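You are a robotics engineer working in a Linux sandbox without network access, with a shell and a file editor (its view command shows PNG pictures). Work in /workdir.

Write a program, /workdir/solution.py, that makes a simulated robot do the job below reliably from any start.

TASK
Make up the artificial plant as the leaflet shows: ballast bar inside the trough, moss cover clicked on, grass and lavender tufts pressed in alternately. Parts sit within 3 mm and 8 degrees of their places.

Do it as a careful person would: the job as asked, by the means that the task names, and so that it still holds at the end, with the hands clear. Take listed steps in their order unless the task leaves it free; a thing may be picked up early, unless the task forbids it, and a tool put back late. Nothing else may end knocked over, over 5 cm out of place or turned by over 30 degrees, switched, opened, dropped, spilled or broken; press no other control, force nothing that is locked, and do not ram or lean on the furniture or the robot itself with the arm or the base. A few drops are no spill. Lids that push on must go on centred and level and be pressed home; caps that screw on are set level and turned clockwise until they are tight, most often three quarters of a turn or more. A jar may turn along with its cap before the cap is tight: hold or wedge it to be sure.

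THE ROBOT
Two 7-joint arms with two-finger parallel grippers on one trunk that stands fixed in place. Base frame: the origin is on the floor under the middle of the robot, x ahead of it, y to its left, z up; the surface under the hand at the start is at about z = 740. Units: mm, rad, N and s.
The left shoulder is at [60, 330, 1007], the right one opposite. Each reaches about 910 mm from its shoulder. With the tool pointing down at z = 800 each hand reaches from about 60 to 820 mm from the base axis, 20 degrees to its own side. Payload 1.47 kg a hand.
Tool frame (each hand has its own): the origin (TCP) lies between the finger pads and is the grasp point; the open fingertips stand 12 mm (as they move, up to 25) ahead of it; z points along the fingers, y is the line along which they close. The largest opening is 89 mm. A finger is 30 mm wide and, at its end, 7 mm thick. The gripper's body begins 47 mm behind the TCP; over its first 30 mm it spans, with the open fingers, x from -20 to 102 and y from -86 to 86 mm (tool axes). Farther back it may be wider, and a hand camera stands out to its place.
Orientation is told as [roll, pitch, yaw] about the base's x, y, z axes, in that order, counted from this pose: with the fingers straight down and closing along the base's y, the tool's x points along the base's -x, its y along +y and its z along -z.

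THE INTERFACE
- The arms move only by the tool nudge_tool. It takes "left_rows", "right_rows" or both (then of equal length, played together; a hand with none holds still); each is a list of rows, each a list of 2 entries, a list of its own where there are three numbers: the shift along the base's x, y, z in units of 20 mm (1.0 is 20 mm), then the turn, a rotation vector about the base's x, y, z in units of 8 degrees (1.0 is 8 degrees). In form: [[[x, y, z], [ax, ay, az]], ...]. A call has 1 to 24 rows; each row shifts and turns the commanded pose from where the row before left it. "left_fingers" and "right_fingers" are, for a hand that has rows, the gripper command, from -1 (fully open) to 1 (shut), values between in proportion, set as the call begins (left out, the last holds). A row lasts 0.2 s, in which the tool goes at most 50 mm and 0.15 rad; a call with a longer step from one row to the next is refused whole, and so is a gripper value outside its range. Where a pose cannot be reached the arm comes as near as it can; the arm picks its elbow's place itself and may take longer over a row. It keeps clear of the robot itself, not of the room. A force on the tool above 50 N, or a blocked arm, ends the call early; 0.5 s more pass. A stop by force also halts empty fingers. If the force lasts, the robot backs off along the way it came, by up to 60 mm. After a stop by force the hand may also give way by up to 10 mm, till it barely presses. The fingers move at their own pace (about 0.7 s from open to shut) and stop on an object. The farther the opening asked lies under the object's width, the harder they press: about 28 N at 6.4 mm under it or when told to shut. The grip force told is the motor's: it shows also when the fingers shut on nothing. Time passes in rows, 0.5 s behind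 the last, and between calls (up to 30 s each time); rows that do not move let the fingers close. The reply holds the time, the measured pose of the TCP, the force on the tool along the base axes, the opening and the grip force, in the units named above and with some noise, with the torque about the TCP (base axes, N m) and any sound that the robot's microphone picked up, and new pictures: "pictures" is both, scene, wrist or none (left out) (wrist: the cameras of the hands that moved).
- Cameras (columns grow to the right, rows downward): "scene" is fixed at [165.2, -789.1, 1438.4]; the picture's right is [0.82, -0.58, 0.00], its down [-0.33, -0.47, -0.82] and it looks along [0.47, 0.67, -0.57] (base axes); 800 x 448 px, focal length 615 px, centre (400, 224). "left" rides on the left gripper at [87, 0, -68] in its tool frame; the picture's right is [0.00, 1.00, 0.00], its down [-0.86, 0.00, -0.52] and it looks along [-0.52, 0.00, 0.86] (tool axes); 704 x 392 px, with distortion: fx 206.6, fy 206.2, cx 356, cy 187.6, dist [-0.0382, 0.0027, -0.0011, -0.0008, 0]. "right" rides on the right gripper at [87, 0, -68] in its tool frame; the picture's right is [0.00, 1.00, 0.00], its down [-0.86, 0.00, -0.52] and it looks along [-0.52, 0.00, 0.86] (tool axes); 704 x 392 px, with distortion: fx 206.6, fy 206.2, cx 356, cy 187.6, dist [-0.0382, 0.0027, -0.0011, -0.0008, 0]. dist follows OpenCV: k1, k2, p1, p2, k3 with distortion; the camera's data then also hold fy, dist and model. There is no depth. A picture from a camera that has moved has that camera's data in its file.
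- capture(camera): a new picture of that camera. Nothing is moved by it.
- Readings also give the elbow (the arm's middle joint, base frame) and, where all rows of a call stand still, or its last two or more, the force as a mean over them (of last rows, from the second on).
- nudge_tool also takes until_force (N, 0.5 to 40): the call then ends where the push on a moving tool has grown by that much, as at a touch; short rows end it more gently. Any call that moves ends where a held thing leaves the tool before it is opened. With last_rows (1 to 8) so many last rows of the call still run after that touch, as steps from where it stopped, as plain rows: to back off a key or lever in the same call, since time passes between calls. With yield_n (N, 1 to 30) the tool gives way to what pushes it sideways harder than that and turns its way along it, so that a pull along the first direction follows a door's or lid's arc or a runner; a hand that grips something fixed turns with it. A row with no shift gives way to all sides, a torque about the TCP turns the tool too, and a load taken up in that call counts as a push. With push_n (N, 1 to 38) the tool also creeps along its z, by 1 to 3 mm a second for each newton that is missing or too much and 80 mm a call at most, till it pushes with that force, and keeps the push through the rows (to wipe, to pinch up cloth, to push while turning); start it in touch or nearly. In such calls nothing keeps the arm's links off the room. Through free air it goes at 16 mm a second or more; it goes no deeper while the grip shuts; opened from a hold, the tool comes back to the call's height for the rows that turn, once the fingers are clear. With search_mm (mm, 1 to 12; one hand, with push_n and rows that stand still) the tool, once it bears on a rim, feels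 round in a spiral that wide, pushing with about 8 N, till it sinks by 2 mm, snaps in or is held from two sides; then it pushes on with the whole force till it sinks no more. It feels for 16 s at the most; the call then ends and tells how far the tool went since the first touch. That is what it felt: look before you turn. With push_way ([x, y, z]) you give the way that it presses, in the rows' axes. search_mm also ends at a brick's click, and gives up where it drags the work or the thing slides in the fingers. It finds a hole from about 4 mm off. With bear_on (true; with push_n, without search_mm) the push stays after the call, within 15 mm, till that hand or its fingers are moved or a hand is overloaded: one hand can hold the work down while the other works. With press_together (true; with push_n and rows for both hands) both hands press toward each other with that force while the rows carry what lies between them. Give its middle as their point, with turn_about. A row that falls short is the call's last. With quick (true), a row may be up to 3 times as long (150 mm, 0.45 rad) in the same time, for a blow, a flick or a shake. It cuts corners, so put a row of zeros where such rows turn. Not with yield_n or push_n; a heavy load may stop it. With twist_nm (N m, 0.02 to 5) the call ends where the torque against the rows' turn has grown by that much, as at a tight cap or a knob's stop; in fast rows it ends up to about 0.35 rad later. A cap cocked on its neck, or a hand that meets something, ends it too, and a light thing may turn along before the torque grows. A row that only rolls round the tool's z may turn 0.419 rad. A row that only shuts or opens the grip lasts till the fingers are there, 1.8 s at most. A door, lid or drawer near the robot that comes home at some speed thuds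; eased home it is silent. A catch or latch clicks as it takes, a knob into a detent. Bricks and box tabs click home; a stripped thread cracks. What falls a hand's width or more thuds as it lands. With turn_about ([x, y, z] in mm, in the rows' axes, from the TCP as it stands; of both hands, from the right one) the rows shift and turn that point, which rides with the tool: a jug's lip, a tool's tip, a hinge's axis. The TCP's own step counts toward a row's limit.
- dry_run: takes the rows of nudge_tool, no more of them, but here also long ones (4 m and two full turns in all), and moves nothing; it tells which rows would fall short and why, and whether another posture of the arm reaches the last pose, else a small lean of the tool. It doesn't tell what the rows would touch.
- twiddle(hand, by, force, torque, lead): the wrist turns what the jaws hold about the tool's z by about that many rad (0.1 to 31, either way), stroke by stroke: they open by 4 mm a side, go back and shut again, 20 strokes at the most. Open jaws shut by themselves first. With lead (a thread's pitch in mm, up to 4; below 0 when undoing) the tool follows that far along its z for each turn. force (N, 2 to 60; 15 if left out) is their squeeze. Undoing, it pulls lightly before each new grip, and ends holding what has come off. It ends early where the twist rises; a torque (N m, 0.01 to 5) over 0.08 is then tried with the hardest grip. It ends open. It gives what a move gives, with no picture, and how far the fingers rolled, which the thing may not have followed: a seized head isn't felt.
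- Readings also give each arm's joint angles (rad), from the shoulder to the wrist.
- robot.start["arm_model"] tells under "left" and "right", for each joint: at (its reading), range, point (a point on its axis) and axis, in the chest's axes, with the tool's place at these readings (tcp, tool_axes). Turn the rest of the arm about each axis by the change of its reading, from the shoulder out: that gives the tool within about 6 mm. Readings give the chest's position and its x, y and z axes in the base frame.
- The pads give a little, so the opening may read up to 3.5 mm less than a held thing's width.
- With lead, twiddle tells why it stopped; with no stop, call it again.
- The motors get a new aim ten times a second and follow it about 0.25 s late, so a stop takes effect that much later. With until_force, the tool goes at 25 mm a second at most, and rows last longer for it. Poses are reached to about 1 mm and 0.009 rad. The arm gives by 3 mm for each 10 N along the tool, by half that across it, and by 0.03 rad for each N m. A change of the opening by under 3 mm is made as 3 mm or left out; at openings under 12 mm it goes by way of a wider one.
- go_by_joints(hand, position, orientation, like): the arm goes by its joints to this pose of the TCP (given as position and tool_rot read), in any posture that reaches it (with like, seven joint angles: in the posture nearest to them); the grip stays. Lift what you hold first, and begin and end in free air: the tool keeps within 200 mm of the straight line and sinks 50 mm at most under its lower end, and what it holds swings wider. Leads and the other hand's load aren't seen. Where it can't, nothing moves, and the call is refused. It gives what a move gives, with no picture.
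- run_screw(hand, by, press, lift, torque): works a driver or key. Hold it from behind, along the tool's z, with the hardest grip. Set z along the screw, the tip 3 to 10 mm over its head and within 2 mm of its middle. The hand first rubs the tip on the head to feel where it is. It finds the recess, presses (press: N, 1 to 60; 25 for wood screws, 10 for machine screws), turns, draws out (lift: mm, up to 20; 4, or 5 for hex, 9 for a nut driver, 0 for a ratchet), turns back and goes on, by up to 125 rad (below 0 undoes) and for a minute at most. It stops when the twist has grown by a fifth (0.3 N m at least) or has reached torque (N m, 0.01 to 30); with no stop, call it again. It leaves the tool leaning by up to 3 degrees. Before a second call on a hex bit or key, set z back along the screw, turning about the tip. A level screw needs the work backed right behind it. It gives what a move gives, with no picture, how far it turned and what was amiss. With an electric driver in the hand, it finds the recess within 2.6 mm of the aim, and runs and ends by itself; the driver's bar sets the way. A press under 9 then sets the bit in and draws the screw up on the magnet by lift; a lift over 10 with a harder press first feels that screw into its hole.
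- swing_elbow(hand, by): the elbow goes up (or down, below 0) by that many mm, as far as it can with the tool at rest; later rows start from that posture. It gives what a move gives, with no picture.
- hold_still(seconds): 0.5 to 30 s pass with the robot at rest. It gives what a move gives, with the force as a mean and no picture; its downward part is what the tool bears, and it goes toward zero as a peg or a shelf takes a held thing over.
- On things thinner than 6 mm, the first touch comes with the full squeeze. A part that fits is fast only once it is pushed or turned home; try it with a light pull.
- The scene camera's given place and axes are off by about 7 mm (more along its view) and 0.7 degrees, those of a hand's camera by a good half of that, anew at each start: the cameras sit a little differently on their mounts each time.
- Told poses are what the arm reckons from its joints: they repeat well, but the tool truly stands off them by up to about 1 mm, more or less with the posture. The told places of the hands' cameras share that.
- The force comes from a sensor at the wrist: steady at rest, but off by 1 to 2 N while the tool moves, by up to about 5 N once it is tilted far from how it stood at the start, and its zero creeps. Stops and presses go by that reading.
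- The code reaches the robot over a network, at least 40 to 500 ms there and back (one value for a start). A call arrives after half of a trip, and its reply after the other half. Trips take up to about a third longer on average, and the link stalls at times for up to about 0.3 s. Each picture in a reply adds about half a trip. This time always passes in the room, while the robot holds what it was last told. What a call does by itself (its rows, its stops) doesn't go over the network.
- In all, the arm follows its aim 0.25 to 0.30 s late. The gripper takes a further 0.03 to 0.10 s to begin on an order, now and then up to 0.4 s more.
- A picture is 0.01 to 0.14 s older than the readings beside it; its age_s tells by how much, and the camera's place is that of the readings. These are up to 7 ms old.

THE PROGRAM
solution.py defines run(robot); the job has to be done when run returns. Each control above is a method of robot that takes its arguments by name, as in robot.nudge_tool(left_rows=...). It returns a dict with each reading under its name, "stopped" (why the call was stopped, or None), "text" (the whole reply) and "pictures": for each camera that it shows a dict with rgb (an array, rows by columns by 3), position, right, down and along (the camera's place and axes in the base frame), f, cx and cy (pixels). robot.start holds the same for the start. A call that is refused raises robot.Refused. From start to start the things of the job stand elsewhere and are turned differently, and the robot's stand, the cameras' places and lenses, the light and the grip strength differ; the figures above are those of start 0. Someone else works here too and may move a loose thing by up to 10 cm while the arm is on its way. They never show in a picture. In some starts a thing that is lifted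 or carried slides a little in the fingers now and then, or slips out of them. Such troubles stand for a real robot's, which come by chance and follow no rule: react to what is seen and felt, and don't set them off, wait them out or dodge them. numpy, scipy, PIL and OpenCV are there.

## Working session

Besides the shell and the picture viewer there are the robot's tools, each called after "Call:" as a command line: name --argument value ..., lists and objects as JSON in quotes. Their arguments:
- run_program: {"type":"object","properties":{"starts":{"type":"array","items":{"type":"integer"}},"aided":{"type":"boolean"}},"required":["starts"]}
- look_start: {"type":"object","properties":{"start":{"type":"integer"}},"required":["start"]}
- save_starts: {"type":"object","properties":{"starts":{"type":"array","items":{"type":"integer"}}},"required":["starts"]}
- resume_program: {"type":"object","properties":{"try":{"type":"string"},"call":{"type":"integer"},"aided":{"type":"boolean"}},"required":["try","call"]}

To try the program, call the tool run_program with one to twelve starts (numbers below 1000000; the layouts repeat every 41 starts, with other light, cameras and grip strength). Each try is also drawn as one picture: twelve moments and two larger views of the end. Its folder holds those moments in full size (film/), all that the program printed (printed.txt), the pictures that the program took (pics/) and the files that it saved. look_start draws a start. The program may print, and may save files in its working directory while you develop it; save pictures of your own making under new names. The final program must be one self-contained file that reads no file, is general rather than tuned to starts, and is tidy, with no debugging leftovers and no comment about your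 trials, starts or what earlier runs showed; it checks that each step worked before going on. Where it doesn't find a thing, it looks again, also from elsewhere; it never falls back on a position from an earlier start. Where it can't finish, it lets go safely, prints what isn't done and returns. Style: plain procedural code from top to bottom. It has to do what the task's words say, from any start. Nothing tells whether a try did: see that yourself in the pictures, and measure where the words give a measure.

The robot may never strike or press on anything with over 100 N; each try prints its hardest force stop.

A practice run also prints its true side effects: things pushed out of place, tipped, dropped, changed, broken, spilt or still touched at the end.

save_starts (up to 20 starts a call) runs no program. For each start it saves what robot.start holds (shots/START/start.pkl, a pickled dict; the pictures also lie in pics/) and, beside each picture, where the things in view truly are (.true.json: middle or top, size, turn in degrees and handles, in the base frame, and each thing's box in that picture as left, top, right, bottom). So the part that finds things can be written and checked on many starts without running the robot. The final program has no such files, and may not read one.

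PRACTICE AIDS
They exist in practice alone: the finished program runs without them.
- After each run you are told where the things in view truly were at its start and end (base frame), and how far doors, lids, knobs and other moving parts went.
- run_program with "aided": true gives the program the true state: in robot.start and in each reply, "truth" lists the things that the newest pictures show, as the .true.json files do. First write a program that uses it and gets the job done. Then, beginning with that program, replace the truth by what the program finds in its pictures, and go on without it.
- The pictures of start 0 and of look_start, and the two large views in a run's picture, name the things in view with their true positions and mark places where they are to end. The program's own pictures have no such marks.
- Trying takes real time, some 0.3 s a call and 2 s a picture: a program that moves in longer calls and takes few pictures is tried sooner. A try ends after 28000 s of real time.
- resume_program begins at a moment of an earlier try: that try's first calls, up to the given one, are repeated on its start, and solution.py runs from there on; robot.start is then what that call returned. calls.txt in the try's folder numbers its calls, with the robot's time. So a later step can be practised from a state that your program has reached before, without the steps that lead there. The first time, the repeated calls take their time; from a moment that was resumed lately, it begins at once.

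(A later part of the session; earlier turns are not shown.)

```bash
cd /workdir; cat src/h_grip.py src/i_parts.py src/k_run.py dev/debug.py
```

```text
# ---------------------------------------------------------------- taking up and putting down

def grasp(hand, thing, position, axes, opening, widths):
    """Comes in along the fingers, shuts them on a thing and makes sure that they hold it."""
    travel(hand, position - 75 * axes[:, 2], axes)
    near = position - 30 * axes[:, 2]
    if state["aim"][hand][0][2] > position[2] + 90 or abs(gap(hand) - opening) > 3:
        set_fingers(hand, opening)
    poses = line(state["aim"][hand], (position - 55 * axes[:, 2], axes), 25) + [(near, axes)]
    if not (play(hand, poses, until_force=8) and move(hand, position, step=4, until_force=7)):
        note("touch", pose(hand)[0] - position)  # DEBUG
        if np.linalg.norm(pose(hand)[0] - position) > 3:
            raise Setback(f"something is in the way of the fingers at the {thing['kind']}")
        nudge(hand, UP)
    width = set_fingers(hand, 0)
    note("grasp", hand, thing["kind"], width, pose(hand)[0] - position)  # DEBUG
    if not widths[0] < width < widths[1]:
        set_fingers(hand, opening)
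        raise Setback(f"the fingers did not shut on the {thing['kind']}")
    state["held"][hand] = dict(relative(thing, *pose(hand)), width=width)
    state["things"].pop(thing["kind"], None)
    state["tufts"] = [tuft for tuft in state["tufts"] if tuft is not thing]


def release(hand, opening):
    """Lets go, draws back along the fingers and opens them wide once they are over everything."""
    state["held"][hand] = None
    set_fingers(hand, opening)
    position, axes = state["aim"][hand]
    back = position - 35 * axes[:, 2]
    play(hand, line((position, axes), (back, axes), 12)
         + line((back, axes), (overhead(hand, back, axes, flight_height(hand, axes)), axes), 30))
    play(hand, [], opening=OPEN, rest=2)


def lower(hand, position, axes, force, beyond):
    """Brings the hand down to a pose, and a little beyond till it feels a touch. Gives how high over it that was."""
    travel(hand, position, axes)
    if state["aim"][hand][0][2] < position[2] + 14 or move(hand, position + 12 * UP, step=5, until_force=force + 3):
        move(hand, position - beyond * UP, step=2, until_force=force)
    check_hold(hand)
    return pose(hand)[0][2] - position[2]


def free_places(hand, held):
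    """Places on the table for what a hand holds, those with the most room first."""
    kind, things, places = held["kind"], others(), []
    spots = ground((520, 0), (180, 480), TABLE, 20).reshape(-1, 3)
    spots = spots[evidence(state["views"], "table", spots) > -0.9] if kind in KINDS else spots
    start = absolute(held, *pose(hand))
    for heading in np.arange(0, 360, 30) * DEG:
        axes = frame(UP, level(heading))
        if kind in KINDS:
            spine = spots[:, None] + np.outer((-45, -20, 0, 25, 45), level(heading)) + 15 * UP
            ends, users, wanted = spine[:, [1]], ["left"], 85
        else:
            spine = spots[:, None] + np.outer(np.linspace(-0.5, 0.5, 9) * SIZE[kind][0], level(heading)) + 15 * UP
            ends, users, wanted = spine[:, [1, 7]] if kind in ("trough", "planter") else spine[:, [4]], ["right"], 150
        space = np.min([distance(thing, spine).min(axis=1) - 60 * (thing["origin"][2] > 780 and thing["kind"] in KINDS)
                        for thing in things] + [spine[..., 0].min(axis=1) - 250], axis=0)
        far = np.linalg.norm((ends - shoulder(users[0]))[..., :2], axis=-1)
        cost = (np.maximum(wanted - space, 0) + 3 * np.maximum(55 - space, 0) + 3 * np.maximum(far.max(axis=1) - 620, 0)
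                + 3 * np.maximum(330 - far.min(axis=1), 0) + 0.03 * np.linalg.norm(spots - start["origin"], axis=1)
                + 3 * abs(wrap(heading - bearing(start["axes"][:, 0]))))
        if kind in KINDS:
            cost += 60 * (np.cos(heading - np.arctan2(*(spots - shoulder("left"))[:, 1::-1].T)) > 0.3)
        places += [(cost[k], spots[k], axes) for k in np.flatnonzero(space > 45)]
    return sorted(places, key=lambda place: place[0])


def resting_poses(held, spot, axes):
    """The ways in which the held thing can be set down at a place, the gentlest first."""
    if held["kind"] not in KINDS:
        return [dict(held, origin=at_height(spot, TOP[held["kind"]]), axes=axes)]
    places = []
    for angle, flip in itertools.product((10.6, 25, -10, 40, -25, 55, -40, -55, 70), (0, np.pi)):
        place = dict(held, axes=axes @ turn([0, -angle * DEG, 0]) @ turn([flip, 0, 0]))
        lowest = np.min(np.array(PROFILE[0]) * np.sin(angle * DEG) - np.array(PROFILE[1]) * np.cos(angle * DEG))
        places.append(dict(place, origin=at_height(spot - 45 * axes[:, 0], TABLE - lowest)))
    return places


def put_down(hand):
    """Sets what the hand holds down where there is room, and where the hand that needs it next can reach."""
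    held = state["held"][hand]
    if held["kind"] in KINDS:
        held = between_fingers(held)
    opening = min(gap(hand) + 18, OPEN)
    for _, spot, axes in free_places(hand, held):
        for place in resting_poses(held, spot, axes):
            position, spin = hand_pose(held, place)
            if (spin[2, 2] < -0.75 and stretch(hand, position + 60 * UP, spin) < 625
                    and (position + hand_shape(gap(hand)) @ spin.T)[:, 2].min() > TABLE
                    and room(position, spin, opening, others()) > 8 and reachable(hand, position, spin)):
                height = lower(hand, position, spin, 3, 5)
                note("put down", hand, show(place), height)  # DEBUG
                if held["kind"] in KINDS:
                    state["tufts"].append(tuft_at(held["kind"], at_height(place["origin"], TABLE + 5),
                                                  axes @ turn([0, -LYING_SLOPE, 0])[:, 0]))
                else:
                    state["things"][held["kind"]] = place
                release(hand, opening)
                return
    raise Setback(f"there is no room to put the {held['kind']} down")


# How far under a box's top the fingertips take hold of it.
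BITE = {"trough": 25, "planter": 32, "bar": 20, "cover": 9}


def box_grips(hand, box, bite, offsets, pitches):
    """Poses and openings with which a hand can take a box across its width, the best first."""
    width, things, grips = SIZE[box["kind"]][1], others(box), []
    for offset in offsets:
        for pitch in pitches:
            for heading in bearing(box["axes"][:, 0]) + np.array([0, np.pi]):
                axes = hand_down(heading, pitch * DEG)
                tips = on(box, (offset, 0, 0)) - (bite - 15 * abs(np.sin(pitch * DEG))) * UP
                position = tips - fingertips(width) * axes[:, 2]
                for opening in (width + 20, width + 10):
                    space = room(position, axes, opening, things)
                    cost = abs(offset) + abs(pitch) + 3 * max(6 - space, 0) + (width + 20 - opening) / 2
                    if space > -1 and reachable(hand, position, axes, 637):
                        cost += abs(wrap(heading - outward(hand, position)))
                        grips.append((cost, position, axes, opening))
    return sorted(grips, key=lambda grip: grip[0])


def take_box(hand, box, grip):
    width = SIZE[box["kind"]][1]
    grasp(hand, box, *grip[1:], (width - 4.5, width + 3))
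    state["held"][hand]["origin"][1] = 0
    state["held"][hand]["axes"] = frame(state["held"][hand]["axes"][:, 2], state["held"][hand]["axes"][:, 0] * (1, 0, 1))


def shift_box(kind):
    """Sets a box down where there is room round it and the right hand reaches it well."""
    offsets = {"bar": (0, -25, 25, -50, 50), "planter": (0, -20, 20, -40, 40)}.get(kind, (0, -40, 40, -80, 80))
    pitches = (0,) if kind == "cover" else (0, 15, -15, 28, -28)
    options = {hand: box_grips(hand, state["things"][kind], BITE[kind], offsets, pitches) for hand in HANDS}
    hand = min(HANDS, key=lambda hand: options[hand][0][0] + 10 * (hand == "left") if options[hand] else np.inf)
    park(OTHER[hand])
    box = measure(hand, kind)
    grips = box_grips(hand, box, BITE[kind], offsets, pitches)
    if not grips:
        raise Setback(f"neither hand can get hold of the {kind}")
    take_box(hand, box, grips[0])
    put_down(hand)

# ---------------------------------------------------------------- the bar and the cover

BAR_BITE, RIM_DEPTH, BAR_SEAT, LIP = 5.5, 8.0, 772.0, 7.5


def fitting_plan(part, trough, bite, height):
    """A grip on a part with which the right hand can set it over the trough, its top at this height."""
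    for grip in box_grips("right", part, bite, (0, -12, 12, -24, 24), (0,)):
        held = relative(part, *grip[1:3])
        for flip in (0, np.pi):
            place = {"origin": at_height(trough["origin"], height), "axes": trough["axes"] @ turn(flip * UP)}
            position, axes = hand_pose(held, place)
            if (reachable("right", position + 30 * UP, axes, 622) and abs(wrap(bearing(axes[:, 0]) - outward("right", position))) < 2.5
                    and room(position, axes, grip[3], others(part, trough)) > 3):
                return grip, place
    return None


def ready_to_fit(kind, bite, height):
    """Measures the trough and a part, moving either nearer if need be. Gives the part, a grip and its place."""
    for _ in range(3):
        things = state["things"]
        if not fitting_plan(things[kind], things["trough"], bite, height):
            shift_box("trough" if box_grips("right", things[kind], bite, (0, -12, 12, -24, 24), (0,)) else kind)
            continue
        park("left")
        trough, part = measure("right", "trough"), measure("right", kind)
        plan = fitting_plan(part, trough, bite, height)
        if plan:
            return part, *plan
    raise Setback(f"the right hand cannot bring the {kind} to the trough")


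def check_load_and_trough(place):
    """From beside the trough: sees how the part lies in the fingers, and that the trough has stayed."""
    trough = state["things"]["trough"]
    position, axes = hand_pose(state["held"]["right"], place)
    aside = trough["axes"][:, 1] * np.sign(trough["axes"][:, 1] @ (shoulder("right") - position))
    view = look_from("right", at_height(position + 125 * aside, 880), axes, past_load=False)
    check_hold("right")
    part = absolute(state["held"]["right"], *pose("right"))
    if part["kind"] == "cover":
        seen = fit_rings(part, [view], (5, 0.3, 3, 0, 0.1, 0.003))
        clear = len(seen["rings"]) > 2 and seen["error"] < 0.6
    else:
        seen = fit_outline(part, [view], box_outline, "bar", (5, 0.3, 3, 0, 0.1, 0.003))
        clear = seen["fit"] > 0.5
    shift, lean = within(part, seen["origin"]), np.linalg.norm(swing(part["axes"][:, 2], seen["axes"][:, 2]))
    note("in hand", shift, lean / DEG, seen.get("fit"), seen.get("rings"), seen.get("error"))  # DEBUG
    if not clear or lean > 1.5 * DEG or np.linalg.norm(shift) > 3:
        raise Setback(f"the {part['kind']} has shifted in the fingers")
    blot(view, body(seen), 4)
    found = fit_outline(trough, [view], box_outline, "trough", (3, 3, 0, 0, 0, 0.02), (2, 1, 0.7))
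    note("trough aside", within(trough, found["origin"]), apart(found, trough), found["fit"])  # DEBUG
    if found["fit"] < 0.6 or apart(found, trough) > 5:
        raise Setback("the trough has been moved")


def feel_in(position, axes, offsets, depth):
    """Lowers what the right hand holds into a hole of this depth, whose mouth it reaches at the pose.

    Where it lands on the rim, it is lifted and tried at the next of the offsets.
    """
    held = state["held"]["right"]
    mouth = absolute(held, position, axes)["origin"]

    def off_mouth():
        return absolute(held, *pose("right"))["origin"] - mouth

    travel("right", position, axes)
    state["heard"] = []
    for offset in offsets:
        if not move("right", position + offset + 7 * UP, step=5, rest=1, until_force=7):
            break
        miss = (off_mouth() - offset) * (1, 1, 0)
        touched = not move("right", position + offset - miss - (depth + 5) * UP, step=1.5, until_force=4)
        note("feel", offset @ axes, off_mouth() @ axes, touched, state["reading"]["right_ft_force"])  # DEBUG
        if not touched:
            break
        if off_mouth()[2] < -depth / 2:
            return
        nudge("right", 6 * UP, step=4)
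    raise Setback(f"the {held['kind']} does not find its seat")


def press_home(forces):
    """Presses down harder and harder till the snap is heard."""
    for force in forces:
        if not snapped():
            play("right", [], rest=8, push_n=force, push_way=[0, 0, -1])
            note("press", force, state["heard"], pose("right")[0], state["reading"]["right_ft_force"])  # DEBUG
    state["aim"]["right"] = pose("right")
    if not snapped():
        raise Setback(f"the {state['held']['right']['kind']} does not snap in")


def snapped():
    return any("snap" in line for line in state["heard"])


def lower_bar():
    """The fingers do not fit deep into the trough, so they hold the bar by its top edges and let it go just over its seat."""
    bar, grip, place = ready_to_fit("bar", BAR_BITE, TOP["trough"] - RIM_DEPTH + BAR_BITE)
    take_box("right", bar, grip)
    check_load_and_trough(place)
    height = lower("right", *hand_pose(state["held"]["right"], place), 3, 5)
    note("bar lowered", height, state["reading"]["right_ft_force"])  # DEBUG
    if not -3 < height < 4.5:
        raise Setback("the fingers do not come to rest on the trough's rim")
    release("right", 35)


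def put_bar_in():
    if distance(state["things"]["trough"], on(state["things"]["bar"], (0, 0, -10))) > -10:
        lower_bar()
    trough = measure("right", "trough")
    seat = dict(trough, kind="bar", origin=at_height(trough["origin"], BAR_SEAT))
    seen = fit_outline(seat, [look("right")], box_outline, "bar", (5, 3, 0, 0, 0, 0.03))
    note("bar seated", within(seat, seen["origin"]), turn_of(seat["axes"].T @ seen["axes"]) / DEG, seen["fit"])  # DEBUG
    if seen["fit"] < 0.85 or apart(seen, seat) > 3.5:
        raise Setback("the bar does not lie in its seat")
    state["parts"].remove("bar")
    state["things"].pop("bar", None)


def click_cover_on():
    cover, grip, place = ready_to_fit("cover", BITE["cover"], TOP["planter"] + LIP)
    take_box("right", cover, grip)
    check_load_and_trough(place)
    offsets = np.array([(0, 0, 0), (0, 1.5, 0), (0, -1.5, 0), (2, 0, 0), (-2, 0, 0)] + list(itertools.product((-2, 2), (-1.5, 1.5), (0,))))
    feel_in(*hand_pose(state["held"]["right"], place), offsets @ place["axes"].T, LIP)
    press_home((27, 36))
    trough = state["things"].pop("trough")
    state["things"]["planter"] = dict(trough, kind="planter", origin=at_height(trough["origin"], TOP["planter"]))
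    state["parts"] = ["planter"]
    release("right", 76)

# ---------------------------------------------------------------- the job

def begin(robot):
    start = robot.start
    state.update(robot=robot, reading=start, heard=[], chest=np.array(start["chest position"], float),
                 table={}, things={}, tufts=[], planted=[], parts=["trough", "bar", "cover"], surveys=0, upset=False,
                 dice=np.random.default_rng(0))
    state["arms"] = {hand: {key: np.array(value, float) for key, value in start["arm_model"][hand].items()}
                     for hand in HANDS}
    state["aim"] = {hand: pose(hand) for hand in HANDS}
    state["mount"] = {hand: np.zeros(6) for hand in HANDS}
    state["held"] = {hand: None for hand in HANDS}


def free_hands():
    """Puts down what the hands hold, and takes them up and out of the way."""
    for hand in ("right", "left"):
        state["aim"][hand] = pose(hand)
        if not holds(hand):
            release(hand, min(gap(hand) + 16, OPEN))
        park(hand)
    for hand in HANDS:
        if state["held"][hand]:
            survey()
            put_down(hand)
            park(hand)


def persist(step, *arguments):
    """Does a step; after a setback frees the hands, looks the table over and tries again. Tells whether it worked."""
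    for attempt in range(7):
        try:
            if state["upset"]:
                free_hands()
                survey()
                state["upset"] = False
            note("STEP", step.__name__, arguments, attempt)  # DEBUG
            step(*arguments)
            return True
        except (Setback, state["robot"].Refused) as setback:
            print(f"Setback: {setback}.")
            state["upset"] = True
    return False


def assemble():
    """Goes through the leaflet's steps. Gives what is left undone."""
    if not (persist(survey) and persist(calibrate, "right", "cover") and persist(put_bar_in)):
        return "the bar, the cover and the tufts"
    if not persist(click_cover_on):
        return "the cover and the tufts"
    persist(clear_round_planter)
    if not (persist(calibrate, "left", "planter") and persist(survey)):
        return "the tufts"
    missing = [number for number in (0, 2, 4, 6, 1, 3, 5) if not persist(plant, number)]
    return ", ".join(f"the {KINDS[number % 2]} tuft of socket {number + 1}" for number in missing)


def run(robot):
    begin(robot)
    for hand in HANDS:
        by_joints(hand, np.array([400, 260 * SIDE[hand], 1030.0]), hand_down(0.0, 12 * DEG))
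    undone = assemble()
    state["upset"] = False
    persist(free_hands)
    print(f"Not done: {undone}." if undone else "The plant is made up.")


import pickle, time
np.set_printoptions(precision=2, suppress=True, linewidth=200)
KEPT = []
def note(*items):
    print(f"{state['reading']['time']:.0f}", *[f"{i:.2f}" if isinstance(i, float) else i for i in items], flush=True)
def show(t):
    if t["kind"] in KINDS:
        return f"<{t['kind'][0]} {along(t,45.).round(1)} h{bearing(t['axes'][:,0])/DEG:.0f} s{slope(t)/DEG:.0f} q{t.get('score',0):.2f}>"
    return f"<{t['kind']} {t['origin'].round(1)} h{bearing(t['axes'][:,0])/DEG:.1f}>"
def keep(tag, **data):
    if "views" in data:
        data["views"] = [dict(v, classes={}, tint=v["tint"].astype(np.float16)) for v in data["views"]]
    KEPT.append(1)
    data.update(tag=tag, mount=dict(state["mount"]), truth=state["reading"].get("truth"))
    if len(KEPT) <= 8:
        pickle.dump(data, open(f"keep_{len(KEPT):02d}_{tag}.pkl", "wb"))
def true_tuft(hand, camera=None):
    if "truth" not in state["reading"]: return None
    r = state["robot"].capture(camera=camera or hand)
    p, a = pose(hand)
    ts = sorted([t for t in r.get("truth", []) if "tuft" in t["name"] and "rack" not in t["name"]], key=lambda t: np.linalg.norm(p - t["centre"]))
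    if not ts: return None
    t = ts[0]
    return t["name"][0], t["centre"], t["yaw"], t["tilt"], (np.array(t["centre"]) - p) @ a, gap(hand), state["reading"][hand + "_gripper_force"]
```

```bash
cd /workdir; cat src/j_plant.py
```

```text
# ---------------------------------------------------------------- the tufts

COLLAR_HOLD, HEAD_HOLD = 19, 64


def tuft_grip(hand, tuft, by_collar, things=None, least=1.5):
    """The best pose and opening for taking a tuft from the side, with its cost, or None.

    By the collar, the camera stays on the peg's side, which leaves the head free for the other hand.
    """
    things = [thing for thing in things or others(tuft) if distance(thing, along(tuft, 45.0)) < 190]
    if slope(tuft) > 1.0:
        leans, rolls = ([] if by_collar else [50]), np.arange(0, 360, 20)
        tuft = dict(tuft, axes=tuft_at("", along(tuft, 45.0) - 45 * UP, UP)["axes"], origin=along(tuft, 60.0) - 60 * UP)
    elif by_collar:
        leans, rolls = (10, 2, -6, -14, 18), (0, -7, 7, -14, 14)
    else:
        leans, rolls = (10, -5, -20, 25, 40), (0, -12, 12, -24, 24)
    holds, width = ((COLLAR_HOLD,), 14) if by_collar else ((HEAD_HOLD,), 32)
    options = []
    for lean, roll, skew, flip in itertools.product(leans, rolls, (0, -9, 9), (0,) if by_collar else (0, 180)):
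        axes = (tuft["axes"] @ turn([roll * DEG, 0, 0]) @ turn([0, lean * DEG, 0]) @ DOWN_POSE
                @ turn([0, 0, (skew + flip) * DEG]))
        tilt = np.arccos(np.clip(-axes[2, 2], -1, 1)) / DEG
        for hold, bite, play_room in itertools.product(holds, (8, 6, 4, 2), (10, 6)):
            position = along(tuft, float(hold)) - (fingertips(width) - bite) * axes[:, 2]
            cost = 0.25 * tilt + 0.6 * abs(skew) + (8 - bite) ** 2 / 3 + (10 - play_room) + 0.1 * flip / 18
            options.append((cost, position, axes, width + 2 * play_room))
    best = None
    for cost, position, axes, opening in sorted(options, key=lambda option: option[0]):
        if best and cost > best[0]:
            break
        shape = position + hand_shape(opening) @ axes.T
        if stretch(hand, position, axes) > 636 or shape[:, 2].min() < TABLE + 1.8:
            continue
        space = clearance(shape, things)
        cost += 2 * max(6 - space, 0) + 0.2 * max(stretch(hand, position, axes) - 615, 0)
        if space > least and (not best or cost < best[0]) and reachable(hand, position, axes, 636):
            best = cost, position, axes, opening
    return best


def examine(hand, tuft, axes):
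    """Finds a tuft and its neighbours exactly, from two places over it."""
    middle = along(tuft, 45.0)
    axes = hand_down(bearing(axes[:, 0]))
    spot = at_height(middle - 55 * axes[:, 0], 870)
    aside = axes[:, 1] * np.sign(axes[:, 1] @ (shoulder(hand) - spot))
    views = [look_from(hand, spot + 90 * aside, axes), look_from(hand, spot, axes)]
    check_unmoved(views)
    found = [near for near in find_tufts(views, middle, (120, 120), 4) if near["score"] > 0.25]
    if not found:
        raise Setback(f"the {tuft['kind']} tuft is not where it was")
    for k, near in enumerate(found):
        if slope(near) < 1.0 and np.linalg.norm(along(near, 45.0) - middle) < 60:
            flat = abs(slope(near) - LYING_SLOPE) < 0.07 and abs(along(near, 45.0)[2] - 753) < 3
            if flat:
                direction = frame(UP, near["axes"][:, 0]) @ turn([0, -LYING_SLOPE, 0])[:, 0]
                near = tuft_at(near["kind"], at_height(along(near, 45.0), 753) - 45 * direction, direction)
            found[k] = settle_tuft(near, views, (4, 2, 0, 0, 0, 0.05) if flat else (4, 2, 3, 0, 0.1, 0.05), 30, True)
    for near in found:
        gaps = [np.linalg.norm(along(known, 45.0) - along(near, 45.0)) for known in state["tufts"]]
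        known = [k for k in np.argsort(gaps) if gaps[k] < 45 and not any(state["tufts"][k] is seen for seen in found)]
        if known:
            state["tufts"].pop(known[0])
        state["tufts"].append(near)
    state["tufts"] = [known for known in state["tufts"] if known is not tuft]
    note("examine", *[show(t) for t in found])  # DEBUG
    return min(found, key=lambda near: np.linalg.norm(along(near, 45.0) - middle) + 50 * (near["kind"] != tuft["kind"]))


def choose_tuft(kind):
    """The tuft to take next, the hand to take it with, whether by its collar, and the least room for the fingers."""
    for least in (1.5, -4):
        for by_collar, kinds in ((True, [kind]), (False, [kind]), (False, KINDS)):
            options = [(grip[0] + 20 * (tuft["score"] < 0.25), tuft, hand)
                       for tuft in state["tufts"] if tuft["kind"] in kinds and (by_collar or not tuft.get("moved"))
                       for hand in (["left"] if by_collar else HANDS)
                       for grip in [tuft_grip(hand, tuft, by_collar, least=least)] if grip]
            if options and (len(kinds) == 1 or least < 0):
                return *min(options, key=lambda option: option[0])[1:], by_collar, least
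    raise Setback(f"no {kind} tuft can be taken")


def fetch_tuft(kind):
    """Takes a tuft of this kind by its collar with the left hand, first laying it out in the open if need be."""
    examined = None
    for _ in range(8):
        if not any(tuft["kind"] == kind for tuft in state["tufts"]):
            raise Setback(f"no {kind} tuft is to be seen")
        tuft, hand, by_collar, least = choose_tuft(kind)
        _, position, axes, opening = tuft_grip(hand, tuft, by_collar, least=least)
        note("chosen", show(tuft), hand, by_collar, least, _, opening)  # DEBUG
        park(OTHER[hand])
        if not examined or examined[0] is not tuft or examined[1] != hand:
            examined = examine(hand, tuft, axes), hand
            grip = tuft_grip(hand, examined[0], by_collar, least=least)
            if not grip or examined[0]["kind"] != tuft["kind"]:
                continue
            tuft, (_, position, axes, opening) = examined[0], grip
        grasp(hand, tuft, position, axes, opening, (10, 23) if by_collar else (24, 36))
        state["held"][hand] = between_fingers(state["held"][hand])
        nudge(hand, 25 * UP, step=8)
        if by_collar:
            return
        put_down(hand)
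        state["tufts"][-1].update(score=1.0, moved=True)
    raise Setback(f"no {kind} tuft could be taken by its collar")


def between_fingers(held):
    """A held tuft, set squarely into the plane between the fingers."""
    direction = unit(held["axes"][:, 0] * (1, 0, 1))
    return dict(held, origin=held["origin"] * (1, 0, 1), axes=np.column_stack([direction, (0, 1, 0), np.cross(direction, (0, 1, 0))]))


def droop(held):
    """How far a tuft held by its collar has swung from across the fingers towards their tips."""
    return np.arctan2(held["axes"][2, 0], -held["axes"][0, 0])


def find_offered(views):
    """Where the tuft is in the left hand, however it may have swung between the fingers."""
    position, axes = pose("left")
    angles, x, z = lattice([(-40, 115), (-20, 20), (0, 32)], 4).T
    directions = np.column_stack([-np.cos(angles * DEG), 0 * x, np.sin(angles * DEG)])
    tips = np.column_stack([x, 0 * x, z]) - COLLAR_HOLD * directions
    kind = state["held"]["left"]["kind"]
    scores = tuft_scores(views, position + tips @ axes.T, directions @ axes.T)[KINDS.index(kind)]
    best = np.argmax(scores + 0.04 * (np.abs(angles * DEG - droop(state["held"]["left"])) < 5 * DEG))
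    rough = absolute(between_fingers(tuft_at(kind, tips[best], directions[best])), position, axes)
    return settle_tuft(rough, views, (3, 2, 3, 0, 0.07, 0.02), 45, True)


def facing(tuft):
    """The right hand's axes for taking an offered tuft end on, its camera away from the left hand."""
    return frame(-tuft["axes"][:, 0], -tuft["axes"][:, 2])


def from_the_side(tuft):
    """The right hand's pose from which its camera sees an offered tuft broadside."""
    axes = hand_down(-25 * DEG, -32 * DEG)
    return along(tuft, 45.0) + 168 * level(-25 * DEG) + 109 * UP - axes @ CAMERA, axes


def meeting_pose(held):
    """The left hand's pose for the hand-over: as low as there is room for both hands, with the tuft's head up."""
    axes = hand_down(np.pi / 2, -np.clip(droop(held) + 65 * DEG, 40 * DEG, 95 * DEG))
    tall = [thing for thing in others() if top(thing) > LOW + 4]
    for z, y, x in itertools.product((845, 875, 910, 950, 1000), (40, 0, 80, 120), (475, 445)):
        position = np.array([x, y, z], float)
        tuft = absolute(held, position, axes)
        takes = [from_the_side(tuft)] + [(along(tuft, s), facing(tuft)) for s in (67.0, 150.0)]
        points = np.vstack([position + bulk("left") @ axes.T] + [place + hand_shape(OPEN) @ spin.T for place, spin in takes])
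        if (points[:, 2].min() > LOW + 10 and clearance(points, tall) > 35 and reachable("left", position, axes)
                and all(reachable("right", *take, 628) for take in takes)):
            return position, axes
    raise Setback("there is no room for the hands to meet")


def offer():
    """Holds the tuft out and finds it with the right camera. Gives its place."""
    for _ in range(3):
        held = state["held"]["left"]
        position, axes = meeting_pose(held)
        travel("left", position, axes)
        move("left", position, step=20)
        tuft = absolute(held, *pose("left"))
        position, axes = from_the_side(tuft)
        travel("right", position + (0, -40, 20), axes)
        move("right", position)
        views = [look("right")]
        move("right", along(tuft, 150.0), facing(tuft))
        views.append(look("right"))
        check_hold("left")
        seen = find_offered(views)
        note("offered", pose("left")[0], droop(held) / DEG, droop(relative(seen, *pose("left"))) / DEG, show(seen), true_tuft("right"))  # DEBUG
        keep("offered", tuft=tuft, seen=seen, views=views, left=pose("left"))  # DEBUG
        if seen["score"] < 0.4:
            break
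        state["held"]["left"] = dict(between_fingers(relative(seen, *pose("left"))), width=held["width"])
        if abs(droop(state["held"]["left"]) - droop(held)) < 12 * DEG:
            return seen
        nudge("right", (0, -130, 30))
    raise Setback("the tuft in the left hand is not to be made out")


def hand_over():
    """Passes the tuft from the left hand to the right, which takes it by the head, end on."""
    tuft = offer()
    axes, (position, left_axes) = facing(tuft), pose("left")
    left = position + hand_shape(gap("left")) @ left_axes.T
    hold = next((hold for hold in np.arange(67.0, 80) if
                 cdist(along(tuft, hold) + hand_shape(32) @ axes.T, left).min() > 8), 80.0)
    move("right", along(tuft, 125.0), axes, opening=58, rest=2)
    if not move("right", along(tuft, hold), step=6, until_force=5):
        nudge("right", -60 * axes[:, 2], step=15)
        raise Setback("the right hand met the tuft before its fingers were round it")
    width = set_fingers("right", 0)
    note("received", hold, width, state["reading"]["right_ft_force"])  # DEBUG
    if not 26 < width < 36:
        set_fingers("right", 58)
        nudge("right", -60 * axes[:, 2], step=15)
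        raise Setback("the right hand did not get hold of the tuft")
    state["held"] = {"left": None, "right": dict(relative(tuft, *pose("right")), width=width)}
    set_fingers("left", 45)
    nudge("left", -35 * left_axes[:, 2], step=12)
    nudge("left", (0, 60, 0), step=20, opening=OPEN)


def in_hand(view, hand):
    """The view with its place told in a hand's own axes."""
    position, axes = pose(hand)
    return dict(view, eye=(view["eye"] - position) @ axes, axes=axes.T @ view["axes"])


def inspect_held():
    """Finds how the tuft sits in the right hand, which turns it round before the left camera."""
    spot = at_height(state["aim"]["right"][0], max(flight_height("right", DOWN_POSE), 940))
    watching, views = hand_down(np.pi / 2, -55 * DEG), []
    travel("left", spot + (0, 225, -45) - watching @ CAMERA, watching)
    travel("right", spot, hand_down(-2 * np.pi / 3))
    move("left", spot + (0, 165, -45) - watching @ CAMERA, step=20)
    for heading in (-120, -45, 30):
        move("right", spot, hand_down(heading * DEG))
        views.append(in_hand(look("left"), "right"))
    own = in_hand(look("right", past_load=False), "right")
    nudge("left", (0, 90, 0))
    check_hold("right")
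    guess = state["held"]["right"]
    held = fit_peg(settle_tuft(guess, views, (8, 3, 4, 0, 0.15, 0.15), HEAD_HOLD, False), own, views)
    note("inspect", held["origin"], along(held, 45.0), held["agree"], true_tuft("right"))  # DEBUG
    keep("inspect", guess=guess, held=held, views=views + [own], right=pose("right"))  # DEBUG
    if held["agree"] < 2 or held["axes"][2, 0] > -np.cos(20 * DEG):
        raise Setback("the tuft does not sit well in the right hand")
    state["held"]["right"] = held


def planting_pose(planter, number, held):
    """The right hand's pose with the tuft upright and its tip at a socket's mouth; None if it cannot get there."""
    socket, options = on(planter, SOCKETS[number]), []
    leaflet = [state["things"][name] for name in state["things"] if name == "leaflet"]
    for heading in bearing(planter["axes"][:, 0]) + np.array([0, np.pi]):
        axes = hand_down(heading)
        axes = turn(swing(axes @ held["axes"][:, 0], UP)) @ axes
        position = socket - axes @ held["origin"]
        if reachable("right", position + 15 * UP, axes, 632) and room(position - SEATED * UP, axes, 50, leaflet) > 4:
            options.append((abs(wrap(heading - outward("right", socket))), position, axes))
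    return min(options, key=lambda option: option[0])[1:] if options else None


def find_socket(number):
    """Sets the planter by its rings, seen from right over this socket."""
    planter = state["things"]["planter"]
    target = planting_pose(planter, number, state["held"]["right"])
    if target is None:
        raise Setback("the socket is out of reach")
    position, axes = target
    view = look_from("right", position - 80 * unit(at_height(axes[:, 0], 0)) + 60 * UP, axes)
    seen = fit_rings(planter, [view], (6, 6, 0, 0, 0, 0.01))
    note("socket", number, within(planter, seen["origin"]), seen["rings"], seen["error"])  # DEBUG
    if number not in seen["rings"] or seen["error"] > 1 or set(seen["rings"]) & set(state["planted"]):
        raise Setback("the planter is not where it was")
    state["things"]["planter"] = seen


def press_in(number):
    """Lowers the peg into its socket, feeling round for the hole if it misses, and presses it till it snaps."""
    planter = state["things"]["planter"]
    position, axes = planting_pose(planter, number, state["held"]["right"])
    offsets = [radius * level(angle) for radius, count in ((0, 1), (2, 6), (3.8, 10))
               for angle in np.arange(count) * 2 * np.pi / count]
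    feel_in(position, axes, offsets, SEATED)
    press_home((17, 24, 32))
    state["planted"].append(number)
    release("right", 50)


def plant(number):
    fetch_tuft(KINDS[number % 2])
    hand_over()
    inspect_held()
    park("left")
    find_socket(number)
    press_in(number)


def clear_round_planter():
    """Moves the planter into the open if a socket is out of reach or its tufts would stand in a hand's way."""
    planter = state["things"]["planter"]
    upright = tuft_at("grass", (0, 0, HEAD_HOLD), -UP)
    in_reach = all(stretch("right", on(planter, SOCKETS[number]) + 90 * UP, DOWN_POSE) < 615
                   and planting_pose(planter, number, upright) for number in (0, 3, 6))
    grown = planted(range(7))
    hindered = False
    for tuft in state["tufts"]:
        if distance(planter, along(tuft, 45.0)) < 150:
            best = tuft_grip("left", tuft, True, others(tuft) + grown, least=5)
            hindered |= not best
    note("planter", in_reach, hindered)  # DEBUG
    if hindered or not in_reach:
        shift_box("planter")
```

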